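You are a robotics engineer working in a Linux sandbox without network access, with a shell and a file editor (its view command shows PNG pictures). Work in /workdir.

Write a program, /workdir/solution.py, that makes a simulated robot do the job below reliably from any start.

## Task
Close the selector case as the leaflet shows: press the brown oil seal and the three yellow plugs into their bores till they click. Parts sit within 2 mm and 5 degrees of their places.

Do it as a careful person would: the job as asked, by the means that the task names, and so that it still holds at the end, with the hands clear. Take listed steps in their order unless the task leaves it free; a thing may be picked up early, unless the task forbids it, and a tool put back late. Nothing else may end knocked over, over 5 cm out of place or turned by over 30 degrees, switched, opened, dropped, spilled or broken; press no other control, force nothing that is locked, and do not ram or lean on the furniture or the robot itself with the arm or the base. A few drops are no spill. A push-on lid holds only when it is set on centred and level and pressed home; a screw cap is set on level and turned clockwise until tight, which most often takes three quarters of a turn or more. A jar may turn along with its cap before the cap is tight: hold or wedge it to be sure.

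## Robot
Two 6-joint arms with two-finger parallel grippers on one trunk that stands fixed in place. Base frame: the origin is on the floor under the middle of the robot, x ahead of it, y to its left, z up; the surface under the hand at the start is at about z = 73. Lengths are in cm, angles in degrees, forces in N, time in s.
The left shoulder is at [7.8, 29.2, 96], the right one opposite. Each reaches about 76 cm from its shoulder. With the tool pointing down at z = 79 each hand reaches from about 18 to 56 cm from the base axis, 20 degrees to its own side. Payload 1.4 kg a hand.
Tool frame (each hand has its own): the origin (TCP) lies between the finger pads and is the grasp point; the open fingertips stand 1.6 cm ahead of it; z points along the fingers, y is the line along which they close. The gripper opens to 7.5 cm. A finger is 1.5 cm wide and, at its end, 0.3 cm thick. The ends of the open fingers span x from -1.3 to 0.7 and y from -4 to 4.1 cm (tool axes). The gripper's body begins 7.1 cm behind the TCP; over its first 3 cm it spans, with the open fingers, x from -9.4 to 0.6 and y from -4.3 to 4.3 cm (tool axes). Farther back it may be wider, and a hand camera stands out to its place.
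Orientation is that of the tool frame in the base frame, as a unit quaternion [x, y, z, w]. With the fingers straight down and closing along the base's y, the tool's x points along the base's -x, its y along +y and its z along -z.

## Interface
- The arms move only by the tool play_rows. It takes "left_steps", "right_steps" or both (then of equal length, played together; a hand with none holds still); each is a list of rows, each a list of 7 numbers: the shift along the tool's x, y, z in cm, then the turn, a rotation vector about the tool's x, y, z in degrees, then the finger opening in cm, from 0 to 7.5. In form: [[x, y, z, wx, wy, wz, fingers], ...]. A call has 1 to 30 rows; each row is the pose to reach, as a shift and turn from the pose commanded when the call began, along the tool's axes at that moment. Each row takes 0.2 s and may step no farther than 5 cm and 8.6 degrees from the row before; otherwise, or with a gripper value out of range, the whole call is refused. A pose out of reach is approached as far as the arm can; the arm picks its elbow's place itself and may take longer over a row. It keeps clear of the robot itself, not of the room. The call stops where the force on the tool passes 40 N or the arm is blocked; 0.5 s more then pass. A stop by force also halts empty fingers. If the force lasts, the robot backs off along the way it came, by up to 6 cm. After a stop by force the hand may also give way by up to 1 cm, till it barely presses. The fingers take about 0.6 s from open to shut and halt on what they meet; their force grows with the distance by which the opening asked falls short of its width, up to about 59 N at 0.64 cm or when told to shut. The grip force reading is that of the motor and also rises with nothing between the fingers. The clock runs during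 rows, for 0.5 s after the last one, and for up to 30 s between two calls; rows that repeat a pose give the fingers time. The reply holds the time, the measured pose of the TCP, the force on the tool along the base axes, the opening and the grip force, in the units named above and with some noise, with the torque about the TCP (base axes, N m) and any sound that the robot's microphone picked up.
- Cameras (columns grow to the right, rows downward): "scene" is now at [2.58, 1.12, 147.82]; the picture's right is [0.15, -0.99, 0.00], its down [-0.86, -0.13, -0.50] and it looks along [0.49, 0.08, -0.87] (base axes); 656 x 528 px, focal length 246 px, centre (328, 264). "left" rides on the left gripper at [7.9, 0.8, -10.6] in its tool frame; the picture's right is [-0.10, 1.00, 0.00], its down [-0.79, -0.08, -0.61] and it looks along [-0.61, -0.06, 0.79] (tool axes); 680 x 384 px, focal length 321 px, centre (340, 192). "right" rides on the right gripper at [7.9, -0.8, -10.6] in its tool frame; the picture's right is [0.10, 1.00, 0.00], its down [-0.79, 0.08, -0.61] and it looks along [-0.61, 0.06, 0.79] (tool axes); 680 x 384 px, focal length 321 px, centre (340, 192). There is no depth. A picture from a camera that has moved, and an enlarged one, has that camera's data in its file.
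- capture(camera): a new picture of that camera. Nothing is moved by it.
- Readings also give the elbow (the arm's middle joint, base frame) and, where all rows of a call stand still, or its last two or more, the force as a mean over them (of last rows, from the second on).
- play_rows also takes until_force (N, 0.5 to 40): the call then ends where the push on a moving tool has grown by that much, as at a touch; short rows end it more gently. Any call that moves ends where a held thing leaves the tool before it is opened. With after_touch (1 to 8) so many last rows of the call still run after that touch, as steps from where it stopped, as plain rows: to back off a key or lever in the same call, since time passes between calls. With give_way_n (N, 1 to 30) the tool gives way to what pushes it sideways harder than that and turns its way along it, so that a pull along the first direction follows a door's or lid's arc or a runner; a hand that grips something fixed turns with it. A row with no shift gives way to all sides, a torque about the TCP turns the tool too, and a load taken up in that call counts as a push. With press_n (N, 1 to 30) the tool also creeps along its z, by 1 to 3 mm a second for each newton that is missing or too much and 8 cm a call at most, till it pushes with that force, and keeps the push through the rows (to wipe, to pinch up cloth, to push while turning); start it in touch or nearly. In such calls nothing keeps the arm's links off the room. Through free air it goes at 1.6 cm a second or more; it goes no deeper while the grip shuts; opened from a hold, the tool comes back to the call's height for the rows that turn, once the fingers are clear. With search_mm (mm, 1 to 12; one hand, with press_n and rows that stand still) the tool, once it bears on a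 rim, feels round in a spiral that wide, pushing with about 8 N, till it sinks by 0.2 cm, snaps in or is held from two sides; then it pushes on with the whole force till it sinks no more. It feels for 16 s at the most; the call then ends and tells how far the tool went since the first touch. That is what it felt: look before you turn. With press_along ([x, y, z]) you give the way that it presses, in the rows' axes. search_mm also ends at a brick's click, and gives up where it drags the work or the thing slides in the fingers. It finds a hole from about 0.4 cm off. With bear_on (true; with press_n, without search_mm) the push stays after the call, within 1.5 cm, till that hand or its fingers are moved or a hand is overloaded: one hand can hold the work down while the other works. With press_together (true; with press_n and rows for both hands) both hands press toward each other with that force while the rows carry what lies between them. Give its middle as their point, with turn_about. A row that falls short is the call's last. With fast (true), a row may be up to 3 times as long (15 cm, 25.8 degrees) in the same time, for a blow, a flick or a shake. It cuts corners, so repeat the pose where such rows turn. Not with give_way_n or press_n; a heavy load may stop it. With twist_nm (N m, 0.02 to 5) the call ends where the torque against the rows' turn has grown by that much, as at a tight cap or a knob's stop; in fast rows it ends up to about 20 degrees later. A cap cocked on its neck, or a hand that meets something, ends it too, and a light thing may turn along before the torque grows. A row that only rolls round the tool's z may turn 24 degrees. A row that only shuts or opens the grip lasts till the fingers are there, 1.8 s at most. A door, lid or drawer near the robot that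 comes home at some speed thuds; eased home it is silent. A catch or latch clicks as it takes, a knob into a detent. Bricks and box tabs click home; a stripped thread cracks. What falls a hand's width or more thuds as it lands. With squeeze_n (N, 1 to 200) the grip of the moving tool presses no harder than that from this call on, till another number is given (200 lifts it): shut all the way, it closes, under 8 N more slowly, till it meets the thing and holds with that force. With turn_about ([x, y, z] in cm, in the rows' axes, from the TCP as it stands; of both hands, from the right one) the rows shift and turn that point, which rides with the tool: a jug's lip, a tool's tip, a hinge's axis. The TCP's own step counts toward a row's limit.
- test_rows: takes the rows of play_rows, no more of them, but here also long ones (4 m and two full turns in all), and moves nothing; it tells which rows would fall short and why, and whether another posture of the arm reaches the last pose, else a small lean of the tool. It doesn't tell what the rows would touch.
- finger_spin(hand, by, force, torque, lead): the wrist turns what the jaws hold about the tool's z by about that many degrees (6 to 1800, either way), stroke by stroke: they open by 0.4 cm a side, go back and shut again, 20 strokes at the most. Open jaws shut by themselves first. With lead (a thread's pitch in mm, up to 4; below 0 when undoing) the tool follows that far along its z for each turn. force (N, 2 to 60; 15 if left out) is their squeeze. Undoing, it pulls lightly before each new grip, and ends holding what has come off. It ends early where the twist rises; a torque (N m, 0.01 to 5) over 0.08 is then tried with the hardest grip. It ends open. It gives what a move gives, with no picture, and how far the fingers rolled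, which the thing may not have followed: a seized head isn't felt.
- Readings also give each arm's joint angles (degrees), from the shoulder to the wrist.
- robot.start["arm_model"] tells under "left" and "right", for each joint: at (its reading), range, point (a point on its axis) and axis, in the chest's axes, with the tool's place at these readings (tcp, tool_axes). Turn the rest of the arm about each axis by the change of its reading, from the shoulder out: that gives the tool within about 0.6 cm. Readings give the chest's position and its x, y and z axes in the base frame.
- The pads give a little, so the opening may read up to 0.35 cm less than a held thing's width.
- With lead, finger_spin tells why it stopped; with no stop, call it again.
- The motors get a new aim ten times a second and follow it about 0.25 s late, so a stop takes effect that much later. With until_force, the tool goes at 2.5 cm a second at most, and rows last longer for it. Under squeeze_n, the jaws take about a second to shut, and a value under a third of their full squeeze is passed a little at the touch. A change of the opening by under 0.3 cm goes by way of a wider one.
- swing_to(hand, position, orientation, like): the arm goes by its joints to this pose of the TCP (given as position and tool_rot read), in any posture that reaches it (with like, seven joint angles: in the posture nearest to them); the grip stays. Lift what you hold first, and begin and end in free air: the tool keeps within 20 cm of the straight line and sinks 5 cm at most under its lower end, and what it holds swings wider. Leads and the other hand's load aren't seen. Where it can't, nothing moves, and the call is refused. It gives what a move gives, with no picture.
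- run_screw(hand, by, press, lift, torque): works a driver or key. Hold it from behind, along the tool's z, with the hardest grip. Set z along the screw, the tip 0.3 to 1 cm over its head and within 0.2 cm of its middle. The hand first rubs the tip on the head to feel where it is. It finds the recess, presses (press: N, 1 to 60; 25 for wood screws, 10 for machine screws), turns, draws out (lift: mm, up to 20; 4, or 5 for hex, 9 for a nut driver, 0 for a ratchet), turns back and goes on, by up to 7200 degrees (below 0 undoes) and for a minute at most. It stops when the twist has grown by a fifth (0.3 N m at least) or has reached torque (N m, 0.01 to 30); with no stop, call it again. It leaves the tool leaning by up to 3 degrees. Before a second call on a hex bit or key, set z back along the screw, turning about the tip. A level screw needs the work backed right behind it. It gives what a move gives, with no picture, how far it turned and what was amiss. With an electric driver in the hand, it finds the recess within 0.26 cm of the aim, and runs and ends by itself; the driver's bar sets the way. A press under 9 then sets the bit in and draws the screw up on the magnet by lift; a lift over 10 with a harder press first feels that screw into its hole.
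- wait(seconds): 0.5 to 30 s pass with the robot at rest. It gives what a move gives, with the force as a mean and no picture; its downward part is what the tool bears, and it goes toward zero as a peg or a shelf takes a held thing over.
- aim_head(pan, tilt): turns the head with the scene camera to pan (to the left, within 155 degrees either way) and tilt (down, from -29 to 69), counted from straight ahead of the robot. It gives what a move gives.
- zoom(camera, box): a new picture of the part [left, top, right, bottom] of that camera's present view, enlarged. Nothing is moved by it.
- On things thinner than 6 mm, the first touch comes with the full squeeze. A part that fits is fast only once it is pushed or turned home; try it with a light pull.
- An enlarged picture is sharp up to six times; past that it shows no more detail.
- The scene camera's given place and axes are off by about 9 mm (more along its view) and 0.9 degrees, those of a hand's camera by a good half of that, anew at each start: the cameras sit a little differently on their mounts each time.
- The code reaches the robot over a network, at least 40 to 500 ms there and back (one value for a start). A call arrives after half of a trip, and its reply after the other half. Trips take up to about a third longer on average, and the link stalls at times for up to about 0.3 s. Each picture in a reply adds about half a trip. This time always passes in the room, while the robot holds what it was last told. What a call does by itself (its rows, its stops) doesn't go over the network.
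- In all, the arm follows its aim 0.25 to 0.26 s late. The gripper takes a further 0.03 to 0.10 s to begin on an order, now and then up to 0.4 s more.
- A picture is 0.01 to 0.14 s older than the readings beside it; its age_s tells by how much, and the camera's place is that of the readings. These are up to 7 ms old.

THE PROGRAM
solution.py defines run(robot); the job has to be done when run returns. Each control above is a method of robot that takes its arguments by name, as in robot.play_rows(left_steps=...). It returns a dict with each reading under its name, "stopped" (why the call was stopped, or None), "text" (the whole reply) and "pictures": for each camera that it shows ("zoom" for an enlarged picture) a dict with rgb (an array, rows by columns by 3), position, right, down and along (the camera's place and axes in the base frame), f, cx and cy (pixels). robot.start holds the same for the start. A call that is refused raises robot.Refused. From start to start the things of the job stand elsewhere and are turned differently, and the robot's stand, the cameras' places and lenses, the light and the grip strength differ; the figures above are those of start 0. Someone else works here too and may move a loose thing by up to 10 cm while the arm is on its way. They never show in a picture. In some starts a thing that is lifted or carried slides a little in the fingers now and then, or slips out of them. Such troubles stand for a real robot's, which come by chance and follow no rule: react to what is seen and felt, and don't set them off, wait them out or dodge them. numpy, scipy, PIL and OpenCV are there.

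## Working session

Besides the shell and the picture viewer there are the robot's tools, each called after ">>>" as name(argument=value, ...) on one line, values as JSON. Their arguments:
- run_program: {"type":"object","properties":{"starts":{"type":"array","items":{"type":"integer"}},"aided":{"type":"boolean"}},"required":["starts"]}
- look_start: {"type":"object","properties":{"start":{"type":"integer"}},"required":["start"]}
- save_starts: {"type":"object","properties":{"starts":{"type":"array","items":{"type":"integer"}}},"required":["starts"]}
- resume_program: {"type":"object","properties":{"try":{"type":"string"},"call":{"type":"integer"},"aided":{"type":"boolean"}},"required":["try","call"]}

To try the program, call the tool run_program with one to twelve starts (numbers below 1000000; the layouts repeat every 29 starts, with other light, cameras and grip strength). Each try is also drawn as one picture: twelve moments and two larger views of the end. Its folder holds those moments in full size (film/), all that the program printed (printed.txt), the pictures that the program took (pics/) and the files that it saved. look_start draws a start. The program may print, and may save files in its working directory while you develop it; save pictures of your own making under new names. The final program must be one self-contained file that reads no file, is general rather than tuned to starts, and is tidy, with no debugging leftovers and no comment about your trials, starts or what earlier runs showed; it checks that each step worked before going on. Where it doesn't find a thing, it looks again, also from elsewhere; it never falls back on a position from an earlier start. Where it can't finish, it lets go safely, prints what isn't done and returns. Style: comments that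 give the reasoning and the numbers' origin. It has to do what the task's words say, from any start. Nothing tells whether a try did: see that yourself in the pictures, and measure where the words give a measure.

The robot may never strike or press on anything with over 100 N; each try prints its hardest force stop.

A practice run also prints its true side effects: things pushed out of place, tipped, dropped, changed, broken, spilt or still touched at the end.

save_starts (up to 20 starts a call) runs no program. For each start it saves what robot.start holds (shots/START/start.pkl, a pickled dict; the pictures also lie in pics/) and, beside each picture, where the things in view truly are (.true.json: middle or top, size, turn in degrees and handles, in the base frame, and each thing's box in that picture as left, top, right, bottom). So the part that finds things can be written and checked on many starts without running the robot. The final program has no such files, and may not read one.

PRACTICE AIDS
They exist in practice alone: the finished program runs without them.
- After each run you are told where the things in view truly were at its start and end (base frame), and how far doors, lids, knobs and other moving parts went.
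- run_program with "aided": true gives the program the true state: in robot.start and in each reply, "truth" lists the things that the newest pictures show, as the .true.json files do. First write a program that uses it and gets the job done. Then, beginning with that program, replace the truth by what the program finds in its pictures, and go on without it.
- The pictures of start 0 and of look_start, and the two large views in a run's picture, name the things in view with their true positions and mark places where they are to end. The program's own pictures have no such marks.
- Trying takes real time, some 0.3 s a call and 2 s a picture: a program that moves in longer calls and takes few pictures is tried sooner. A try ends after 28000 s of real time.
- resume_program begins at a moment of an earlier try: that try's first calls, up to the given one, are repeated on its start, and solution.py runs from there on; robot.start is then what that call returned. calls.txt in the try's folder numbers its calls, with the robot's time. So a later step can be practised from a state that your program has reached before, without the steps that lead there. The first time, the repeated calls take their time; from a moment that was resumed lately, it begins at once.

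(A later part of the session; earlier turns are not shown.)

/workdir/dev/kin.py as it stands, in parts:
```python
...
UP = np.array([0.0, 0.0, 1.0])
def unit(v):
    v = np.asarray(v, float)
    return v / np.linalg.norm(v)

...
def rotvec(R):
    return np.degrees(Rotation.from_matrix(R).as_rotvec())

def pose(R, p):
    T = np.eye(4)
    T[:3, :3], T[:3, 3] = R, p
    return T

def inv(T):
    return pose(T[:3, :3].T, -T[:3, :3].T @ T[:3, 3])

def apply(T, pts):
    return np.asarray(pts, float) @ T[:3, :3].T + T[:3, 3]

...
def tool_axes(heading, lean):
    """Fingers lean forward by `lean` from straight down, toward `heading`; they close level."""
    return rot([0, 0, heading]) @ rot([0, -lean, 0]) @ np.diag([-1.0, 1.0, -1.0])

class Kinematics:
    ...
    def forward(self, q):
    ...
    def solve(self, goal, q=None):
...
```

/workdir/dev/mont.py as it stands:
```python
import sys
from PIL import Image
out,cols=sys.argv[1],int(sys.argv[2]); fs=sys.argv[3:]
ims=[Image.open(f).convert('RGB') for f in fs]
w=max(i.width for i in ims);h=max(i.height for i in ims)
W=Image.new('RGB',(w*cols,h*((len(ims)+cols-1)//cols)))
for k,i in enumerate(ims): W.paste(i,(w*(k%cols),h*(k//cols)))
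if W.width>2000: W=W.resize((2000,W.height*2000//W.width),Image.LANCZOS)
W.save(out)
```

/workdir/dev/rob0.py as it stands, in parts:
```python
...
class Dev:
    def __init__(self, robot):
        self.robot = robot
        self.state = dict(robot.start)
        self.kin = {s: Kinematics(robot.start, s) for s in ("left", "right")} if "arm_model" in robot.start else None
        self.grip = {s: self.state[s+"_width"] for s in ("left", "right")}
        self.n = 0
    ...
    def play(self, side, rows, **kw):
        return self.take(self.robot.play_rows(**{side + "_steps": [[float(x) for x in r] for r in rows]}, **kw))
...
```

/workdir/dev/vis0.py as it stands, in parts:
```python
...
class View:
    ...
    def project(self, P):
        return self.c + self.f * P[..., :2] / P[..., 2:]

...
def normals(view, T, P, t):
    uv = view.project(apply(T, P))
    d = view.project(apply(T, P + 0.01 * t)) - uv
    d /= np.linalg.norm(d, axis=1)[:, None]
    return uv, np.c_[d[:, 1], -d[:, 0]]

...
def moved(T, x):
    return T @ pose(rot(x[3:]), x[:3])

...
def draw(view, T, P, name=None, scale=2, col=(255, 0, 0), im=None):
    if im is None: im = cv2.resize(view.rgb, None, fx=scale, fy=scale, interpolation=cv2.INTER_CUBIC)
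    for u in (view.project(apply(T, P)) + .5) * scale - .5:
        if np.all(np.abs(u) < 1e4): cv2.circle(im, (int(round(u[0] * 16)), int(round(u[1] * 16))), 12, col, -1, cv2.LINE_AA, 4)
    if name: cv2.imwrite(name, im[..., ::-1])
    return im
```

```bash
cd /workdir/dev; cat > t7.py <<'EOF'
from vis0 import *
np.set_printoptions(linewidth=200,suppress=True)
R='../runs/004_start0/'
d=pickle.load(open('../shots/0/start.pkl','rb')); K=Kinematics(d,'right')
steps=[]
for ax in range(3):
    for s in [1]*5+[-1]*10+[1]*5: steps.append(0.2*s*np.eye(3)[ax])
cum=np.cumsum(steps,0)
Q=[];TAU=[];QC=[]
for i in range(60):
    p,st=pickle.load(open(R+f'st_{i:03d}.pkl','rb'))
    q=np.array(st['right_joint angles'])[K.JOINTS]
    T,pts,ax=K.forward(q)
    if i<3: print(T[:3,3],st['right_position'])
    J=np.r_[np.cross(ax,T[:3,3]-pts).T/100,ax.T]
    TAU.append(-J.T@np.r_[st['right_ft_force'],st['right_ft_torque']]); Q.append(q)
Q=np.array(Q);TAU=np.array(TAU)
T0=K.forward(Q[-1])[0]
QC=np.array([K.solve(pose(T0[:3,:3],T0[:3,3]+c),Q[-1]) for c in cum])
for i in range(60): print(i,(QC[i]-Q[i]).round(2),TAU[i].round(2))
for j in range(6):
    e=QC[:,j]-Q[:,j]; a=np.polyfit(e,TAU[:,j],1); print(j,'K Nm/rad',a[0]*57.3,'res',np.std(TAU[:,j]-np.polyval(a,e)))
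EOF
python3 t7.py
```

```text
[51.74325456  0.50654529 86.61398747] [51.74, 0.55, 86.58]
[51.98192747  0.54984782 86.63833774] [51.96, 0.59, 86.64]
[52.23426181  0.71744217 86.72931039] [52.28, 0.71, 86.71]
0 [-0.52  1.77 -0.45 -1.83  0.14  0.59] [-0.35 -1.89 -3.83 -3.12  0.18  0.07]
1 [-0.55  1.93 -0.79 -1.35  0.08  0.49] [-0.87 -1.87 -3.98 -3.26  0.29  0.04]
2 [-0.67  2.   -0.84 -0.98  0.02  0.38] [-0.43 -1.77 -3.63 -2.96  0.18  0.05]
3 [-0.59  1.95 -0.97 -0.39  0.06  0.28] [-0.34 -1.18 -3.29 -2.9   0.15  0.02]
4 [-0.61  2.06 -1.31  0.04 -0.    0.27] [-0.93 -1.99 -4.16 -3.42  0.31 -0.  ]
5 [-0.49  1.45  0.03 -0.39  0.06  0.28] [-0.52 -0.8  -1.96 -1.7   0.19  0.01]
6 [-0.37  0.9   1.16 -0.98  0.02  0.38] [-0.5   1.52  1.54  0.85  0.17  0.05]
7 [-0.25  0.33  1.01 -1.35  0.08  0.49] [0.04 1.37 2.08 1.47 0.03 0.1 ]
8 [-0.12 -0.13  1.05 -1.63  0.14  0.59] [-0.07  1.49  2.26  1.55  0.06  0.09]
9 [-0.1 -0.6  0.8 -1.6  0.2  0.7] [0.02 1.57 2.68 1.95 0.03 0.03]
10 [ 0.02 -1.07  1.25 -1.77  0.26  0.81] [ 0.13  0.76  2.28  1.94 -0.    0.07]
11 [ 0.05 -1.53  1.39 -1.85  0.32  0.81] [ 0.35  1.52  3.08  2.37 -0.09  0.14]
12 [ 0.07 -2.    1.24 -1.82  0.38  0.72] [-0.15  1.47  3.54  2.84  0.12  0.06]
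13 [ 0.19 -2.36  1.18 -1.7   0.45  0.73] [ 0.36  1.47  3.62  2.88 -0.05  0.12]
14 [ 0.33 -2.58  1.52 -1.84  0.41  0.74] [ 0.32  1.01  3.52  3.   -0.05  0.11]
15 [ 0.19 -2.16  0.68 -1.4   0.35  0.63] [ 0.29  0.36  2.1   1.89 -0.02  0.12]
16 [ 0.07 -1.6  -0.26 -1.02  0.28  0.52] [-0.19 -0.49  0.45  0.64  0.06  0.05]
17 [-0.05 -1.13 -1.11 -0.65  0.22  0.41] [ 0.37 -1.51 -1.56 -0.88 -0.03  0.1 ]
18 [-0.08 -0.67 -1.35 -0.17  0.16  0.31] [ 0.19 -2.08 -2.45 -1.49  0.03  0.1 ]
19 [-0.2 -0.1 -1.3  0.2  0.1  0.2] [-0.38 -1.7  -2.33 -1.53  0.13  0.01]
20 [-0.01  0.21 -1.06  0.45  0.19  0.36] [ 0.22 -1.38 -2.28 -1.64 -0.02  0.09]
21 [ 0.08  0.51 -1.11  0.8   0.29  0.53] [ 0.04 -1.82 -3.   -2.19  0.08  0.08]
22 [ 0.16  0.82 -1.37  1.05  0.38  0.69] [ 0.46 -1.56 -3.02 -2.3  -0.09  0.14]
23 [ 0.35  1.13 -0.63  1.    0.47  0.75] [ 0.66 -1.63 -3.18 -2.46 -0.18  0.19]
24 [ 0.53  1.51 -0.75  1.15  0.46  0.81] [ 0.26 -1.65 -3.29 -2.58 -0.04  0.16]
25 [0.35 1.13 0.07 0.7  0.37 0.65] [ 0.18 -0.79 -1.6  -1.23 -0.02  0.14]
26 [0.16 0.72 0.63 0.45 0.28 0.49] [-0.12 -0.1  -0.82 -0.76  0.07  0.05]
27 [-0.02  0.41  1.19  0.2   0.19  0.33] [-0.11  1.33  1.04  0.49  0.05  0.07]
28 [-0.11  0.11  1.44 -0.15  0.09  0.16] [ 0.77  1.4   2.01  1.44 -0.23  0.13]
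29 [-0.2 -0.2  1.3 -0.4  0.   0. ] [-0.75  1.83  2.48  1.69  0.25 -0.05]
30 [-0.29 -0.51  1.06 -0.65 -0.09 -0.06] [-0.4   0.98  2.35  1.95  0.14 -0.02]
31 [-0.48 -0.81  1.01 -0.9  -0.19 -0.23] [ 0.    1.3   2.74  2.15  0.02 -0.03]
32 [-0.56 -1.12  1.27 -1.15 -0.18 -0.39] [ 0.22  1.55  2.97  2.28 -0.04  0.01]
33 [-0.55 -1.43  0.73 -1.4  -0.27 -0.55] [-0.49  1.13  3.07  2.52  0.17 -0.11]
34 [-0.64 -1.73  0.49 -1.35 -0.37 -0.71] [-0.97  1.14  3.29  2.72  0.32 -0.14]
35 [-0.35 -1.33 -0.17 -1.   -0.27 -0.55] [-0.37 -0.52  1.02  1.24  0.15 -0.08]
36 [-0.26 -1.02 -0.73 -0.75 -0.28 -0.39] [-0.35 -0.72  0.1   0.4   0.13 -0.04]
37 [-0.18 -0.71 -1.29 -0.5  -0.19 -0.23] [-0.23 -1.79 -1.79 -0.98  0.13 -0.03]
38 [-0.09 -0.41 -0.94 -0.15 -0.09 -0.06] [ 0.21 -1.49 -1.89 -1.22 -0.03  0.05]
39 [ 0.1  0.  -1.   0.1  0.   0.1] [ 0.23 -1.22 -2.03 -1.47 -0.06  0.08]
40 [-0.   -0.1  -1.08  0.48 -0.    0.1 ] [ 0.19 -1.63 -2.41 -1.65 -0.01  0.04]
41 [-0.   -0.2  -1.26  0.75 -0.    0.1 ] [ 0.33 -1.66 -1.81 -1.01 -0.06  0.05]
42 [-0.   -0.3  -1.54  1.13 -0.    0.1 ] [-0.04 -1.6  -2.04 -1.28  0.06  0.06]
43 [-0.   -0.4  -1.41  1.51 -0.    0.1 ] [ 0.12 -1.84 -2.31 -1.41  0.02  0.08]
44 [ 0.1  -0.4  -1.29  1.38 -0.    0.1 ] [ 0.15 -2.22 -2.36 -1.31  0.01  0.02]
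45 [ 0.1  -0.3  -0.91  0.91 -0.    0.1 ] [ 0.16 -1.81 -2.19 -1.32  0.01  0.06]
46 [ 0.1  -0.2  -0.64  0.53 -0.    0.1 ] [ 0.41 -1.53 -1.83 -1.1  -0.1   0.06]
47 [ 0.1  -0.2  -0.36  0.15 -0.    0.1 ] [-0.07 -0.83 -1.16 -0.78  0.03  0.04]
48 [ 0.1  -0.1   0.02 -0.22 -0.    0.1 ] [ 0.17 -0.08 -0.35 -0.32 -0.04  0.02]
49 [ 0.   0.   0.3 -0.6  0.   0. ] [-0.06  0.31  0.89  0.74  0.02  0.05]
50 [ 0.    0.1   0.58 -0.88  0.    0.  ] [ 0.08  0.    0.12  0.09 -0.03  0.05]
51 [ 0.1   0.2   0.76 -1.25  0.    0.  ] [-0.09  1.    1.49  1.    0.1  -0.04]
52 [ 0.    0.3   1.04 -1.63  0.    0.  ] [ 0.79  1.4   1.82  1.14 -0.2   0.14]
53 [ 0.    0.3   1.21 -1.81  0.    0.  ] [ 0.12  1.1   1.52  0.96 -0.03  0.06]
54 [ 0.    0.4   1.49 -1.88  0.    0.  ] [-0.18  1.59  1.8   1.03  0.1  -0.07]
55 [ 0.    0.3   1.11 -1.51  0.    0.  ] [-0.19  0.09 -0.24 -0.33  0.12 -0.04]
56 [ 0.    0.2   0.94 -1.13  0.    0.  ] [ 0.17  0.17  0.32  0.22 -0.03  0.11]
57 [ 0.    0.2   0.66 -0.75  0.    0.  ] [ 0.48  0.17  0.48  0.4  -0.11  0.09]
58 [ 0.1   0.1   0.28 -0.38  0.    0.  ] [-0.09 -0.05 -0.02  0.01  0.08  0.  ]
59 [0. 0. 0. 0. 0. 0.] [ 0.44 -0.95 -1.06 -0.61 -0.1   0.05]
0 K Nm/rad 55.21960107072897 res 0.2813537930114502
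1 K Nm/rad -28.02205290456061 res 1.2205970042563248
2 K Nm/rad 116.2006992807803 res 1.127508808620417
3 K Nm/rad -66.61249262518986 res 1.3762894450286214
4 K Nm/rad -12.725717044107986 res 0.10874661438743985
5 K Nm/rad 7.69035394111997 res 0.04451482959266784
```

```bash
cd /workdir/dev; cat >> t7.py <<'EOF'
print('----')
S=[pickle.load(open(R+f'st_{i:03d}.pkl','rb'))[1] for i in range(60)]
E=QC-Q
F=np.array([s['right_ft_force'] for s in S]);Mo=np.array([s['right_ft_torque'] for s in S])
A=np.c_[np.radians(E),np.ones(60)]
for nm,Y in (('F',F),('M',Mo)):
    c=np.linalg.lstsq(A,Y,rcond=None)[0]; print(nm);print(c.round(1)); print((Y-A@c).std(0))
T,pts,ax=K.forward(Q[-1]); J=np.r_[np.cross(ax,T[:3,3]-pts).T/100,ax.T]
print('JinvT'); print(-np.linalg.inv(J).round(2))
print('pinv pos'); print(-np.linalg.pinv(J[:3]).round(2))
for i in range(0,20): print(F[i],Mo[i])
EOF
python3 t7.py | sed -n '/----/,$p'
```

```text
----
F
[[ -11.7 -112.8  -18.6]
 [-209.3 -135.8   28. ]
 [ 237.8  154.6   82.2]
 [  13.2    5.8    2.6]
 [-424.1 -318.2  -46.4]
 [ 140.3   95.8   22.4]
 [  -0.5   -0.6   -0.5]]
[1.27007041 0.92675542 0.5768452 ]
M
[[-0.  -0.2 -0.7]
 [ 0.2 -0.7  0. ]
 [-0.4 -1.2  0. ]
 [ 2.7 -5.4  0.1]
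 [ 2.9  1.   3.8]
 [-1.4 -0.5  4.4]
 [ 0.  -0.   0. ]]
[0.02142302 0.02202071 0.02348382]
JinvT
[[ 1.08 -1.64  0.    0.27  0.18  0.09]
 [-4.13 -2.72  0.85  0.58 -0.89  0.  ]
 [ 7.51  4.95  2.48 -1.25  1.9  -0.01]
 [-3.37 -2.25 -3.33  1.21 -1.85  0.02]
 [ 0.54 -0.82  0.    0.86  0.56  0.54]
 [ 0.93 -1.42  0.   -0.18 -0.12  0.94]]
pinv pos
[[ 0.9  -1.37 -0.  ]
 [-1.36 -0.89  2.  ]
 [ 1.62  1.07  0.02]
 [ 2.33  1.53 -0.94]
 [-0.27  0.41 -0.  ]
 [ 0.05 -0.12  0.01]]
[-10.7  -6.6  -1.1] [-0.02  0.14  0.11]
[-12.   -6.3  -1. ] [-0.03  0.07  0.1 ]
[-10.6  -6.3  -1.1] [0.01 0.05 0.09]
[-10.8  -6.5   0. ] [0.03 0.03 0.05]
[-13.   -6.7  -1.2] [0.03 0.   0.07]
[-6.5 -3.3 -0.2] [0.01 0.04 0.06]
[2.2 2.3 2.4] [-0.04  0.05  0.1 ]
[5.4 3.2 1.6] [-0.04  0.1   0.12]
[5.8 3.7 1.8] [-0.08  0.16  0.12]
[7.2 4.6 1.5] [-0.06  0.14  0.05]
[ 7.7  4.6 -0.2] [-0.05  0.12  0.09]
[9.3 5.1 0.9] [-0.09  0.13  0.13]
[10.6  7.1  0.2] [-0.03  0.16  0.12]
[11.4  6.5  0.1] [-0.07  0.18  0.13]
[12.  7. -1.] [-0.07  0.16  0.12]
[ 7.9  4.3 -1.2] [-0.02  0.13  0.14]
[ 2.9  2.2 -1.6] [-0.06  0.08  0.07]
[-1.9 -2.3 -2.1] [0.03 0.1  0.1 ]
[-4.3 -3.5 -2.7] [0.06 0.05 0.11]
[-5.5 -2.9 -2. ] [ 0.04 -0.04  0.04]
```

```bash
cd /workdir/dev; python3 -c "
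import pickle,cv2,numpy as np
R='../runs/004_start0/'
a=pickle.load(open(R+'P_oil _3.pkl','rb'))[0]['rgb'][0:340,160:580]
b=pickle.load(open(R+'P_narr_2.pkl','rb'))[0]['rgb'][150:384,320:560]
c=pickle.load(open(R+'P_narr_3.pkl','rb'))[0]['rgb'][170:384,330:600]
a=cv2.resize(a,None,fx=2.2,fy=2.2,interpolation=cv2.INTER_CUBIC);b=cv2.resize(b,None,fx=3.2,fy=3.2,interpolation=cv2.INTER_CUBIC);c=cv2.resize(c,None,fx=3,fy=3,interpolation=cv2.INTER_CUBIC)
W=np.zeros((1400,1700,3),np.uint8);W[:a.shape[0],:a.shape[1]]=a;W[:b.shape[0],930:930+b.shape[1]]=b;W[755:755+c.shape[0],:c.shape[1]]=c
cv2.imwrite('../pics/z.png',np.clip(W[...,::-1]*1.7,0,255).astype(np.uint8))
"
```

```text
(no output)
```

View /workdir/pics/z.png

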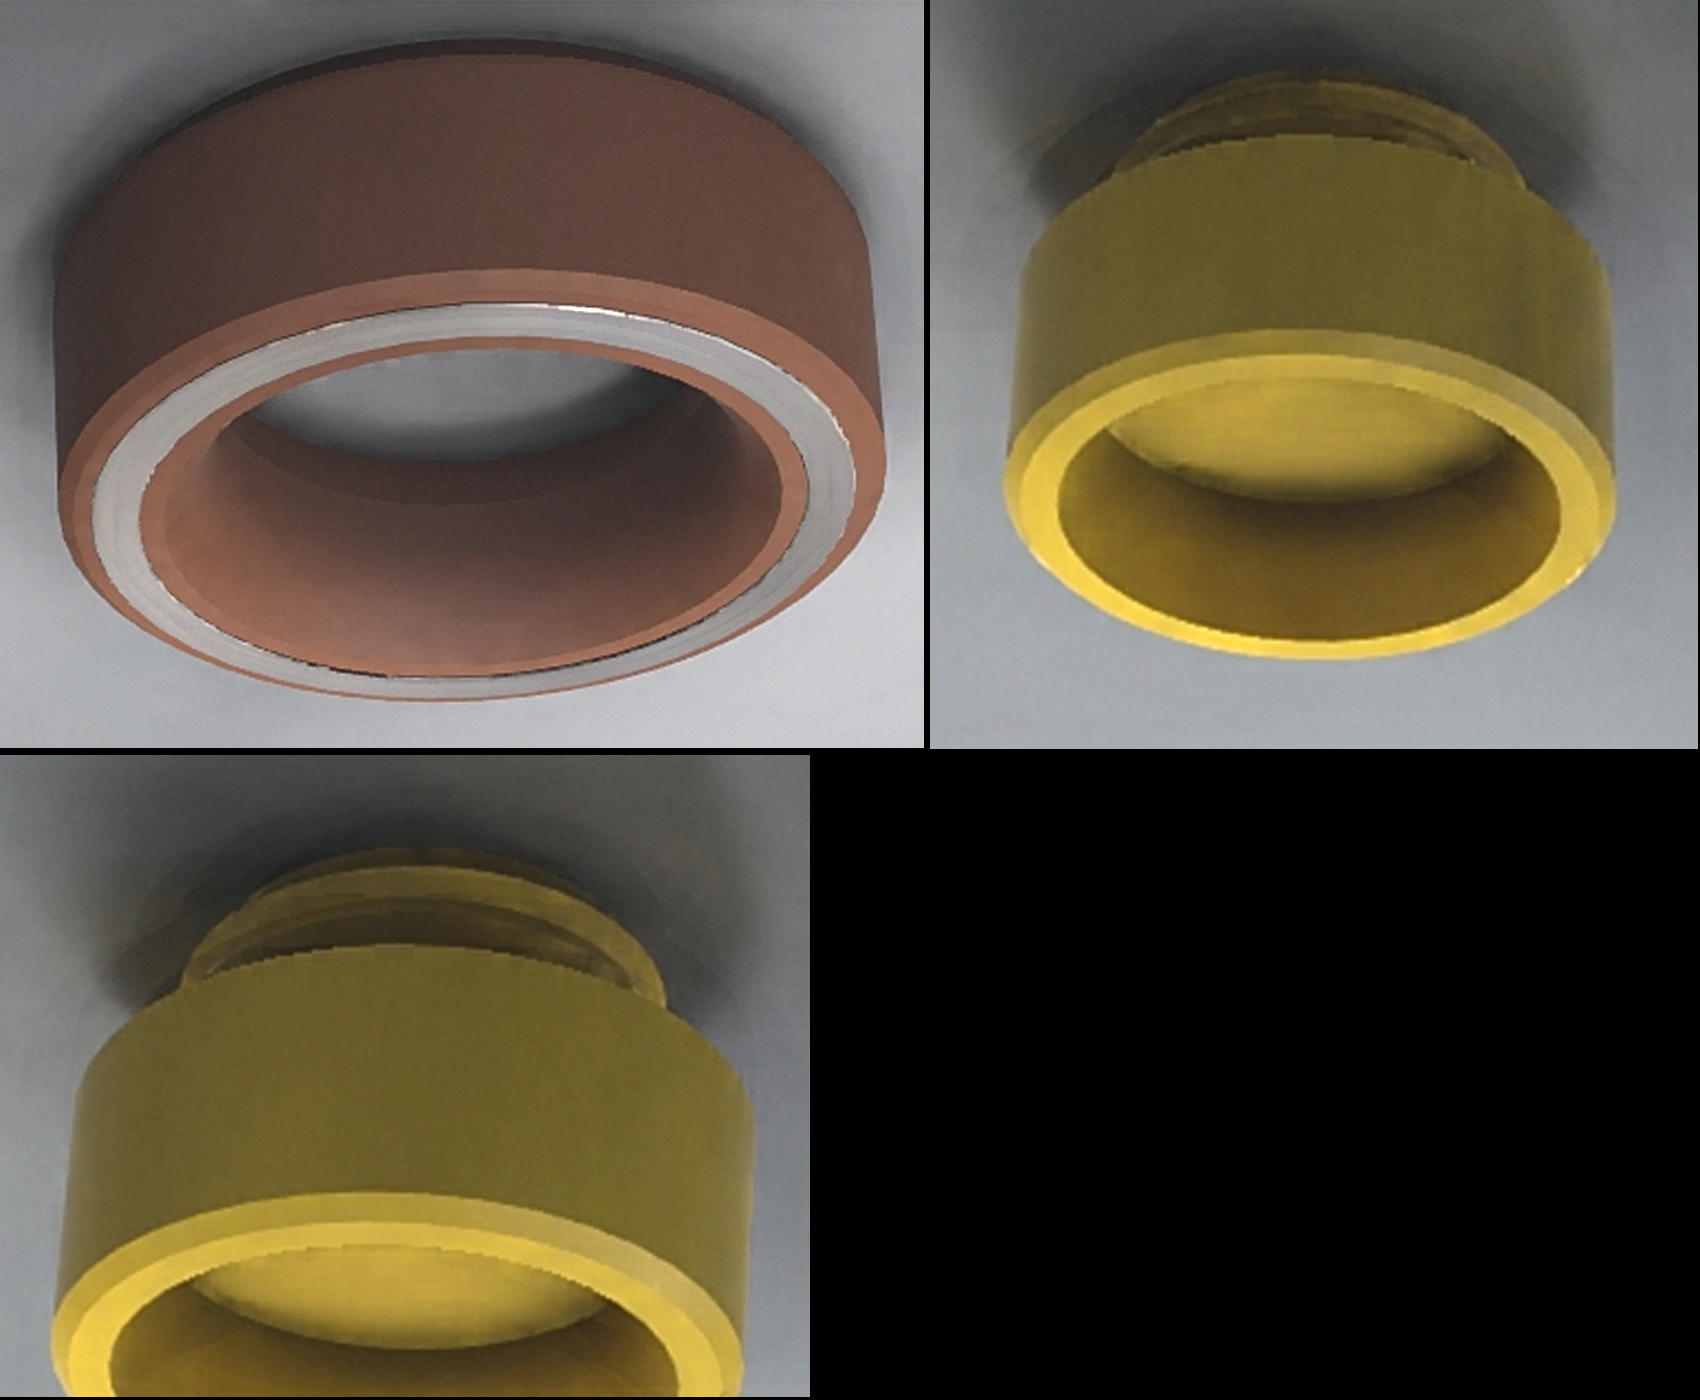

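```bash
cd /workdir/dev; cat > parts0.py <<'EOF'
from vis0 import *
# ring: radius, z, arc (all / near / far), channel (0 brightness, 1 tint), sign of the step outward
SHAPES = {
 "seal": dict(R=2.0, H=1.2, wall=(-0.08, -1.0), rings=[[1.85, 0.0, "all", 1, 1], [1.62, 0.0, "all", 1, -1], [1.92, 0.0, "far", 1, -1], [2.0, -0.08, "near", 0, -1], [2.0, -1.0, "near", 1, -1]]),
 "narrow": dict(R=1.25, H=1.7, wall=(-0.08, -0.95), rings=[[1.03, 0.0, "back", 0, 1], [1.18, 0.0, "far", 1, -1], [1.25, -0.08, "near", 0, -1], [1.25, -0.95, "near", 1, -1]]),
 "wide": dict(R=1.7, H=1.7, wall=(-0.08, -0.95), rings=[[1.48, 0.0, "back", 0, 1], [1.63, 0.0, "far", 1, -1], [1.7, -0.08, "near", 0, -1], [1.7, -0.95, "near", 1, -1]]),
}
ARCS = dict(all=(0, 360), near=(-70, 70), far=(125, 235), back=(80, 280))

def tint(view, kind):
    rgb = view.rgb.astype(np.float32)
    s = rgb[::4, ::4].reshape(-1, 3)
    g = np.median(s / (s.mean(1, keepdims=True) + 1), 0)
    rgb = rgb / g
    if kind == "seal":
        return rgb[..., 0] - 0.5 * (rgb[..., 1] + rgb[..., 2]), rgb.mean(2)
    return 0.5 * (rgb[..., 0] + rgb[..., 1]) - rgb[..., 2], rgb.mean(2)

def facing(centre, axis):
    x = -centre - axis * (-centre @ axis)
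    x = unit(x)
    return pose(np.c_[x, np.cross(axis, x), axis], centre)

def part_edges(shape, T, n=48):
    P, t, ch, sg = [], [], [], []
    for r, z, arc, c, s in shape["rings"]:
        a0, a1 = ARCS[arc]; m = int(n * (a1 - a0) / 180)
        a = np.radians(np.linspace(a0, a1, m, endpoint=False) + (a1 - a0) / m / 2)
        P.append(np.c_[r * np.cos(a), r * np.sin(a), np.full(m, z)]); t.append(np.c_[-np.sin(a), np.cos(a), np.zeros(m)])
        ch += [c] * m; sg += [s] * m
    eye = inv(T)[:3, 3]; R = shape["R"]
    a = math.acos(min(1, R / eye[0]))
    for s in (-1, 1):
        m = 16
        z = np.linspace(shape["wall"][0] - .1, shape["wall"][1] + .1, m)
        P.append(np.c_[np.full(m, R * math.cos(a)), np.full(m, s * R * math.sin(a)), z]); t.append(np.tile([0, 0, s], (m, 1)))
        ch += [1] * m; sg += [-1] * m
    return np.vstack(P), np.vstack(t), np.array(ch), np.array(sg)

def signed_edges(img, uv, n, sign, reach, near=0.8):
    s = np.arange(-reach - 1, reach + 1.01, 0.5)
    t = np.c_[-n[:, 1], n[:, 0]]
    prof = 0
    for k in (-1.5, 0, 1.5):
        q = uv[:, None] + s[None, :, None] * n[:, None] + k * t[:, None]
        prof = prof + map_coordinates(img, [q[..., 1], q[..., 0]], order=1, mode="nearest") / 3
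    g = (prof[:, 3:] + prof[:, 2:-1] - prof[:, 1:-2] - prof[:, :-3]) / 2
    g = np.maximum(g * sign[:, None], 0)
    s = (s[1:-2] + s[2:-1]) / 2
    peak = (g[:, 1:-1] >= g[:, :-2]) & (g[:, 1:-1] >= g[:, 2:])
    sc = np.where(peak, g[:, 1:-1] * np.exp(-0.5 * (s[1:-1] / (near * reach)) ** 2), 0)
    k = sc.argmax(1) + 1
    i = np.arange(len(k))
    a, b, c = g[i, k - 1], g[i, k], g[i, k + 1]
    off = s[k] + 0.25 * (a - c) / np.minimum(a - 2 * b + c, -1e-6)
    h, w = img.shape
    ok = (uv[:, 0] > 2) & (uv[:, 0] < w - 3) & (uv[:, 1] > 2) & (uv[:, 1] < h - 3) & (sc.max(1) > 0)
    return off, np.where(ok, b, 0)

def part_obs(view, imgs, shape, T, reach):
    P, t, ch, sg = part_edges(shape, T)
    uv, n = normals(view, T, P, t); n = -n
    off, st = np.zeros(len(P)), np.zeros(len(P))
    for c in (0, 1):
        m = ch == c
        off[m], st[m] = signed_edges(imgs[c], uv[m], n[m], sg[m], reach)
    return P, uv + off[:, None] * n, n, st > 0.8

def fit_part(view, kind, T, shape=None, reaches=(12, 8, 5, 3, 2)):
    shape = shape or SHAPES[kind]
    c, g = tint(view, kind)
    imgs = [cv2.GaussianBlur(g, (0, 0), 0.8), cv2.GaussianBlur(c, (0, 0), 0.8)]
    for k, reach in enumerate(reaches):
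        P, tg, n, ok = part_obs(view, imgs, shape, T, reach)
        res = lambda x: np.r_[np.sum((view.project(apply(moved(T, np.r_[x, 0]), P[ok])) - tg[ok]) * n[ok], 1), 0.3 * x[3:]]
        r = least_squares(res, np.zeros(5), loss="cauchy", f_scale=max(0.4, reach / 5))
        T = moved(T, np.r_[r.x, 0]); T = facing(T[:3, 3], T[:3, 2])
    return T, np.sum(np.abs(r.fun[:-2]) < 1) / len(P), np.median(np.abs(r.fun))

def blob_guess(view, kind, up):
    c, g = tint(view, kind)
    m = (cv2.GaussianBlur(c / (g + 10), (0, 0), 1.5) > (0.17 if kind == "seal" else 0.4)).astype(np.uint8)
    m = cv2.morphologyEx(m, cv2.MORPH_CLOSE, np.ones((15, 15), np.uint8))
    n, lab, st, cen = cv2.connectedComponentsWithStats(m)
    k = 1 + st[1:, 4].argmax()
    pts = np.argwhere(lab == k)[:, ::-1]
    rays = np.c_[(pts - view.c) / view.f, np.ones(len(pts))]; rays /= np.linalg.norm(rays, axis=1)[:, None]
    mid = unit(rays.mean(0)); side = unit(np.cross(up, mid)); vert = np.cross(mid, side)
    a, b = rays @ side, rays @ vert
    sh = SHAPES[kind]; dist = 2 * sh["R"] / (a.max() - a.min())
    top = b.max() - (sh["R"] - .05) * abs(up @ mid) / dist
    return facing(unit(mid + side * (a.max() + a.min()) / 2 + vert * top) * dist, up)

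if __name__ == "__main__":
    R='../runs/004_start0/'
    i=0
    for kind,nm in (("seal","oil "),("narrow","narr")):
        for k in range(4):
            v=View(pickle.load(open(R+f'P_{nm}_{k}.pkl','rb'))[0])
            up=v.T[:3,:3].T@UP
            T0=blob_guess(v,kind,up)
            T,q,e=fit_part(v,kind,T0)
            W=v.T@T
            print(kind,k,'%.2f %.2f'%(q,e),T0[:3,3].round(2),T[:3,3].round(2),W[:3,3].round(2),np.degrees(W[:2,2]).round(1))
            draw(v,T,part_edges(SHAPES[kind],T)[0],f'/tmp/p{i}.png',1); i+=1
EOF
python3 parts0.py; python3 mont.py ../pics/z.png 3 /tmp/p[0-7].png
```

```text
seal 0 0.83 0.17 [ 0.14 -7.86 24.  ] [ 0.15 -7.72 24.04] [33.73  7.92 73.86] [ 0.4 -1.1]
seal 1 0.78 0.28 [ 0.11 -5.17 16.76] [ 0.12 -5.   16.69] [33.73  7.96 74.  ] [ 0.6 -0.7]
seal 2 0.21 0.37 [ 0.32 -1.75 16.87] [ 0.32 -1.72 16.91] [33.8   7.77 73.63] [-1.5  0.6]
seal 3 0.20 0.36 [ 0.02 -5.04 13.72] [ 0.02 -4.97 13.78] [33.97  7.83 73.65] [-1.7  0.2]
narrow 0 0.78 0.14 [ 1.3  -7.73 24.72] [ 1.28 -7.7  24.67] [37.17  0.35 75.14] [-0.9 -3.3]
narrow 1 0.74 0.17 [ 1.44 -3.1  16.87] [ 1.43 -3.04 16.72] [ 3.681e+01 -7.000e-02  7.457e+01] [-1.  -2.8]
narrow 2 0.80 0.08 [ 1.15  0.34 17.04] [ 1.13  0.36 16.83] [36.97 -0.13 74.99] [-1.1 -3.1]
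narrow 3 0.26 0.25 [ 1.82 -3.68 14.01] [ 1.85 -3.61 14.17] [37.01  0.08 74.91] [2.2 0.4]
```

View /workdir/pics/z.png

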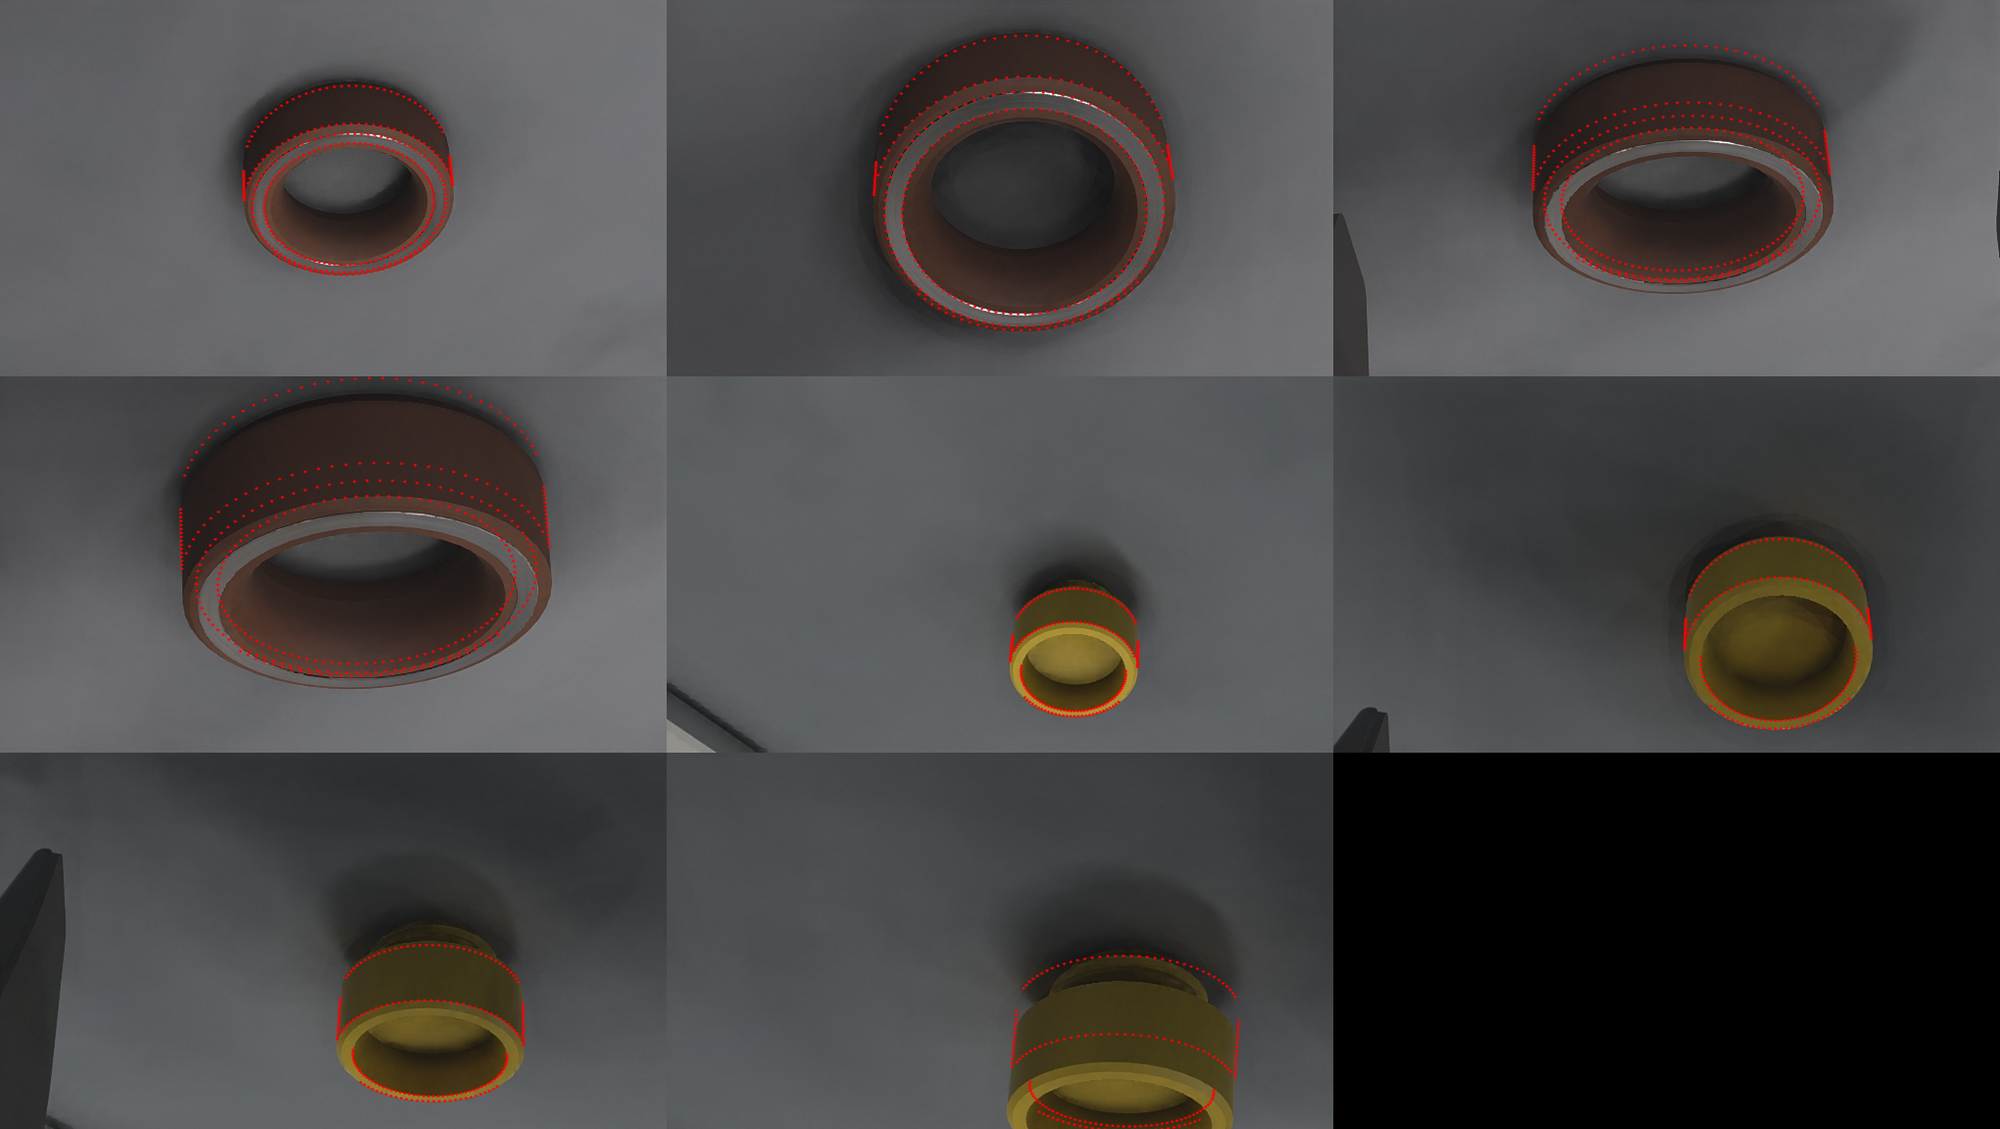

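```bash
cd /workdir/dev; cat >> rob0.py <<'EOF'

class JArm:
    """joint-space commands with a tracked aim"""
    def __init__(self, D, side):
        self.D, self.side, self.K = D, side, D.kin[side]
    def swing(self, goal):
        self.D.swing(self.side, goal)
        self.cmd = goal.copy(); self.qc = self.K.solve(goal, self.D.q(self.side))
    def q(self):
        q0 = self.D.q(self.side); T = self.D.T(self.side)
        F, pts, ax = self.K.forward(q0)
        J = np.cross(ax, F[:3, 3] - pts).T * math.pi / 180
        return q0 + J.T @ np.linalg.solve(J @ J.T + 0.5 * np.eye(3), T[:3, 3] - F[:3, 3])
    def rows(self, qs, **kw):
        rows = []
        for q in qs:
            T = self.K.forward(q)[0]; E = inv(self.cmd) @ T
            rows.append([*E[:3, 3], *rotvec(E[:3, :3]), self.D.grip[self.side]])
        r = self.D.play(self.side, rows, **kw)
        self.cmd, self.qc = T, np.array(q)
        return r
EOF
cat > e3.py <<'EOF'

def run(robot):
    np.set_printoptions(linewidth=200, suppress=True, precision=2)
    D = Dev(robot); side = "right"
    D.swing("left", pose(tool_axes(0, 0), [26, 34, 100]))
    A = JArm(D, side)
    A.swing(pose(tool_axes(20, 28), [54, -12, 90]))
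    q0 = A.qc.copy(); log = []
    def rec(tag):
        q = A.q(); log.append((tag, A.qc.copy(), q, dict(D.state)))
        print(tag, "cmd", A.qc - q0, "q", q - q0, "e", A.qc - q)
    rec("start")
    for j, (st, n) in enumerate(((0.08, 14), (0.2, 18), (0.15, 18), (0.2, 16), (0.2, 14), (0.3, 10))):
        for s in [1] * n + [-1] * 2 * n + [1] * n:
            A.rows([A.qc + s * st * np.eye(6)[j]]); rec(f"ramp{j}")
    delta = np.array([0.45, 2.2, 1.25, 1.55, 1.0, 1.0])
    rng = np.random.default_rng(0)
    for k in range(16):
        g = q0 + rng.uniform(-2, 2, 6)
        A.rows([g]); rec("goal")
        n = 12 if k < 8 else 24
        amp = np.linspace(2.0, 0.5, n)
        A.rows([g + a * delta * (-1) ** i for i, a in enumerate(amp)] + [g]); rec(f"dith{n}")
    pickle.dump(log, open("log.pkl", "wb"))
EOF
cat kin.py rob0.py e3.py > ../solution.py
```

```text
(no output)
```

>>> run_program(starts=[0])

```text
start 0: the program crashed; ended at 3 s after 3 calls; force stops 0; side effects: none; picture: runs/005_start0/film.png
truly, at the start (base frame, cm): oil seal middle [33.4, 7.9, 73.6], turned 95.0 degrees; wide bore plug middle [50.1, 20.4, 73.8], turned 8.0 degrees; narrow bore plug middle [51.4, -16.9, 73.8], turned 69.0 degrees; narrow bore plug middle [37.3, -1.7, 73.8], turned -67.0 degrees; star knob middle [47.8, 40.7, 74.0], turned -90.0 degrees; star knob middle [55.3, 40.7, 74.0], turned -90.0 degrees
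truly, at the end (base frame, cm): oil seal middle [33.4, 7.9, 73.6], turned 95.0 degrees; wide bore plug middle [50.1, 20.4, 73.8], turned 8.0 degrees; narrow bore plug middle [51.4, -16.9, 73.8], turned 69.0 degrees; narrow bore plug middle [37.3, -1.7, 73.8], turned -67.0 degrees; star knob middle [47.8, 40.7, 74.0], turned -90.0 degrees; leaflet middle [80.5, 9.5, 86.3], turned -95.0 degrees; star knob middle [55.3, 40.7, 74.0], turned -90.0 degrees; yellow tilting fixture middle [53.1, 61.8, 79.5], turned to -0.0 degrees (shut 0.0, open 40.0)
truly, parts that move: yellow tilting fixture turns from 0 (shut) to 40 (open) degrees: -0 at the start, -0 to -0 on the way, -0 at the end
start cmd [0. 0. 0. 0. 0. 0.] q [-0.91 -0.3   1.84  4.02  0.63  3.88] e [ 0.91  0.3  -1.84 -4.02 -0.63 -3.88]
Traceback (most recent call last):
  File "solution.py", line 145, in run
    A.rows([A.qc + s * st * np.eye(6)[j]]); rec(f"ramp{j}")
    ~~~~~~^^^^^^^^^^^^^^^^^^^^^^^^^^^^^^^^
  File "solution.py", line 128, in rows
    r = self.D.play(self.side, rows, **kw)
  File "solution.py", line 86, in play
    return self.take(self.robot.play_rows(**{side + "_steps": [[float(x) for x in r] for r in rows]}, **kw))
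                     ~~~~~~~~~~~~~~~~~~~~^^^^^^^^^^^^^^^^^^^^^^^^^^^^^^^^^^^^^^^^^^^^^^^^^^^^^^^^^^^^^^^^^^
Refused: 7.51 is not a number from 0 to 7.5
```

```bash
cd /workdir/dev; cat > t8.py <<'EOF'
import pickle,sys,numpy as np,glob
np.set_printoptions(linewidth=220,suppress=True,precision=2)
L=pickle.load(open(glob.glob(sys.argv[1]+'/log.pkl')[0],'rb'))
q0=L[0][1]; print(q0, L[0][1]-L[0][2])
for j in range(6):
    r=[l for l in L if l[0]==f'ramp{j}']
    print('J',j+1); print(' q',np.array([l[2][j]-q0[j] for l in r])); print(' e',np.array([l[1][j]-l[2][j] for l in r]))
for l in L:
    if l[0].startswith('dith'): print(l[0],l[1]-l[2])
EOF
python3 t8.py '../runs/005*'
```

```text
Traceback (most recent call last):
  File "/workdir/dev/t8.py", line 3, in <module>
    L=pickle.load(open(glob.glob(sys.argv[1]+'/log.pkl')[0],'rb'))
                       ~~~~~~~~~~~~~~~~~~~~~~~~~~~~~~~~~^^^
IndexError: list index out of range
```

```bash
cd /workdir/dev; sed -i 's/self.grip = {s: self.state\[s+"_width"\] for/self.grip = {s: min(7.5, self.state[s+"_width"]) for/' rob0.py; sed -i 's/    rec("start")/    rec("start"); D.take(robot.wait(seconds=1)); rec("start"); D.take(robot.wait(seconds=1)); rec("start")/' e3.py; cat kin.py rob0.py e3.py > ../solution.py
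```

```text
(no output)
```

>>> run_program(starts=[0], aided=true)

```text
start 0: the program crashed; ended at 402 s after 366 calls; force stops 0; side effects: none; picture: runs/006_start0/film.png
truly, at the start (base frame, cm): oil seal middle [33.4, 7.9, 73.6], turned 95.0 degrees; wide bore plug middle [50.1, 20.4, 73.8], turned 8.0 degrees; narrow bore plug middle [51.4, -16.9, 73.8], turned 69.0 degrees; narrow bore plug middle [37.3, -1.7, 73.8], turned -67.0 degrees; star knob middle [47.8, 40.7, 74.0], turned -90.0 degrees; star knob middle [55.3, 40.7, 74.0], turned -90.0 degrees
truly, at the end (base frame, cm): oil seal middle [33.4, 7.9, 73.6], turned 95.0 degrees; wide bore plug middle [50.1, 20.4, 73.8], turned 8.0 degrees; narrow bore plug middle [51.4, -16.9, 73.8], turned 69.0 degrees; narrow bore plug middle [37.3, -1.7, 73.8], turned -67.0 degrees; leaflet middle [80.5, 9.5, 86.3], turned -95.0 degrees; star knob middle [47.8, 40.7, 74.0], turned -90.0 degrees; star knob middle [55.3, 40.7, 74.0], turned -90.0 degrees; yellow tilting fixture middle [53.1, 61.8, 79.5], turned to -0.0 degrees (shut 0.0, open 40.0)
truly, parts that move: yellow tilting fixture turns from 0 (shut) to 40 (open) degrees: -0 at the start, -0 to -0 on the way, -0 at the end
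e [ 0.02  0.04  0.18  0.58  0.67 -1.18]
ramp5 cmd [ 0.  0.  0.  0.  0. -3.] q [-0.   -0.04 -0.19 -0.58 -0.57 -2.02] e [ 0.    0.04  0.19  0.58  0.57 -0.98]
ramp5 cmd [ 0.   0.   0.   0.   0.  -2.7] q [ 0.01 -0.04 -0.18 -0.58 -0.58 -2.12] e [-0.01  0.04  0.18  0.58  0.58 -0.58]
ramp5 cmd [ 0.   0.   0.   0.   0.  -2.4] q [ 0.02 -0.04 -0.18 -0.57 -0.58 -2.12] e [-0.02  0.04  0.18  0.57  0.58 -0.28]
ramp5 cmd [ 0.   0.   0.   0.   0.  -2.1] q [-0.09 -0.06 -0.09 -0.67 -0.68 -2.02] e [ 0.09  0.06  0.09  0.67  0.68 -0.08]
ramp5 cmd [ 0.   0.   0.   0.   0.  -1.8] q [-0.09 -0.06 -0.09 -0.67 -0.68 -2.02] e [0.09 0.06 0.09 0.67 0.68 0.22]
ramp5 cmd [ 0.   0.   0.   0.   0.  -1.5] q [-0.02 -0.06 -0.11 -0.59 -0.67 -2.02] e [0.02 0.06 0.11 0.59 0.67 0.52]
ramp5 cmd [ 0.   0.   0.   0.   0.  -1.2] q [ 0.01 -0.06 -0.1  -0.59 -0.58 -2.02] e [-0.01  0.06  0.1   0.59  0.58  0.82]
ramp5 cmd [ 0.   0.   0.   0.   0.  -0.9] q [-0.04 -0.05 -0.09 -0.58 -0.56 -1.72] e [0.04 0.05 0.09 0.58 0.56 0.82]
ramp5 cmd [ 0.   0.   0.   0.   0.  -0.6] q [-0.09 -0.05 -0.09 -0.58 -0.68 -1.52] e [0.09 0.05 0.09 0.58 0.68 0.92]
ramp5 cmd [ 0.   0.   0.   0.   0.  -0.3] q [-0.01 -0.05 -0.09 -0.58 -0.57 -1.42] e [0.01 0.05 0.09 0.58 0.57 1.12]
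ramp5 cmd [0. 0. 0. 0. 0. 0.] q [-0.02 -0.06 -0.1  -0.59 -0.57 -1.02] e [0.02 0.06 0.1  0.59 0.57 1.02]
goal cmd [ 0.55 -0.92 -1.84 -1.93  1.25  1.65] q [ 0.18 -0.16 -0.6  -0.69  0.13  0.38] e [ 0.37 -0.76 -1.23 -1.24  1.12  1.27]
Traceback (most recent call last):
  File "solution.py", line 153, in run
    A.rows([g + a * delta * (-1) ** i for i, a in enumerate(amp)] + [g]); rec(f"dith{n}")
    ~~~~~~^^^^^^^^^^^^^^^^^^^^^^^^^^^^^^^^^^^^^^^^^^^^^^^^^^^^^^^^^^^^^^
  File "solution.py", line 128, in rows
    r = self.D.play(self.side, rows, **kw)
  File "solution.py", line 86, in play
    return self.take(self.robot.play_rows(**{side + "_steps": [[float(x) for x in r] for r in rows]}, **kw))
                     ~~~~~~~~~~~~~~~~~~~~^^^^^^^^^^^^^^^^^^^^^^^^^^^^^^^^^^^^^^^^^^^^^^^^^^^^^^^^^^^^^^^^^^
Refused: row 1 steps farther than a row can; nothing moved
```

```bash
cd /workdir/dev; head -5 ../runs/006*/printed.txt; python3 t8.py '../runs/006*'
```

```text
start cmd [0. 0. 0. 0. 0. 0.] q [-0.91 -0.3   1.84  4.02  0.63  3.88] e [ 0.91  0.3  -1.84 -4.02 -0.63 -3.88]
start cmd [0. 0. 0. 0. 0. 0.] q [-0.39 -0.25  1.02  1.53  0.62  0.88] e [ 0.39  0.25 -1.02 -1.53 -0.62 -0.88]
start cmd [0. 0. 0. 0. 0. 0.] q [-0.38 -0.26  1.    1.52  0.62  0.89] e [ 0.38  0.26 -1.   -1.52 -0.62 -0.89]
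ramp0 cmd [0.08 0.   0.   0.   0.   0.  ] q [-0.32 -0.24  0.93  1.53  0.63  0.88] e [ 0.4   0.24 -0.93 -1.53 -0.63 -0.88]
ramp0 cmd [0.16 0.   0.   0.   0.   0.  ] q [-0.31 -0.24  0.92  1.52  0.63  0.88] e [ 0.47  0.24 -0.92 -1.52 -0.63 -0.88]Traceback (most recent call last):
  File "/workdir/dev/t8.py", line 3, in <module>
    L=pickle.load(open(glob.glob(sys.argv[1]+'/log.pkl')[0],'rb'))
                       ~~~~~~~~~~~~~~~~~~~~~~~~~~~~~~~~~^^^
IndexError: list index out of range
```

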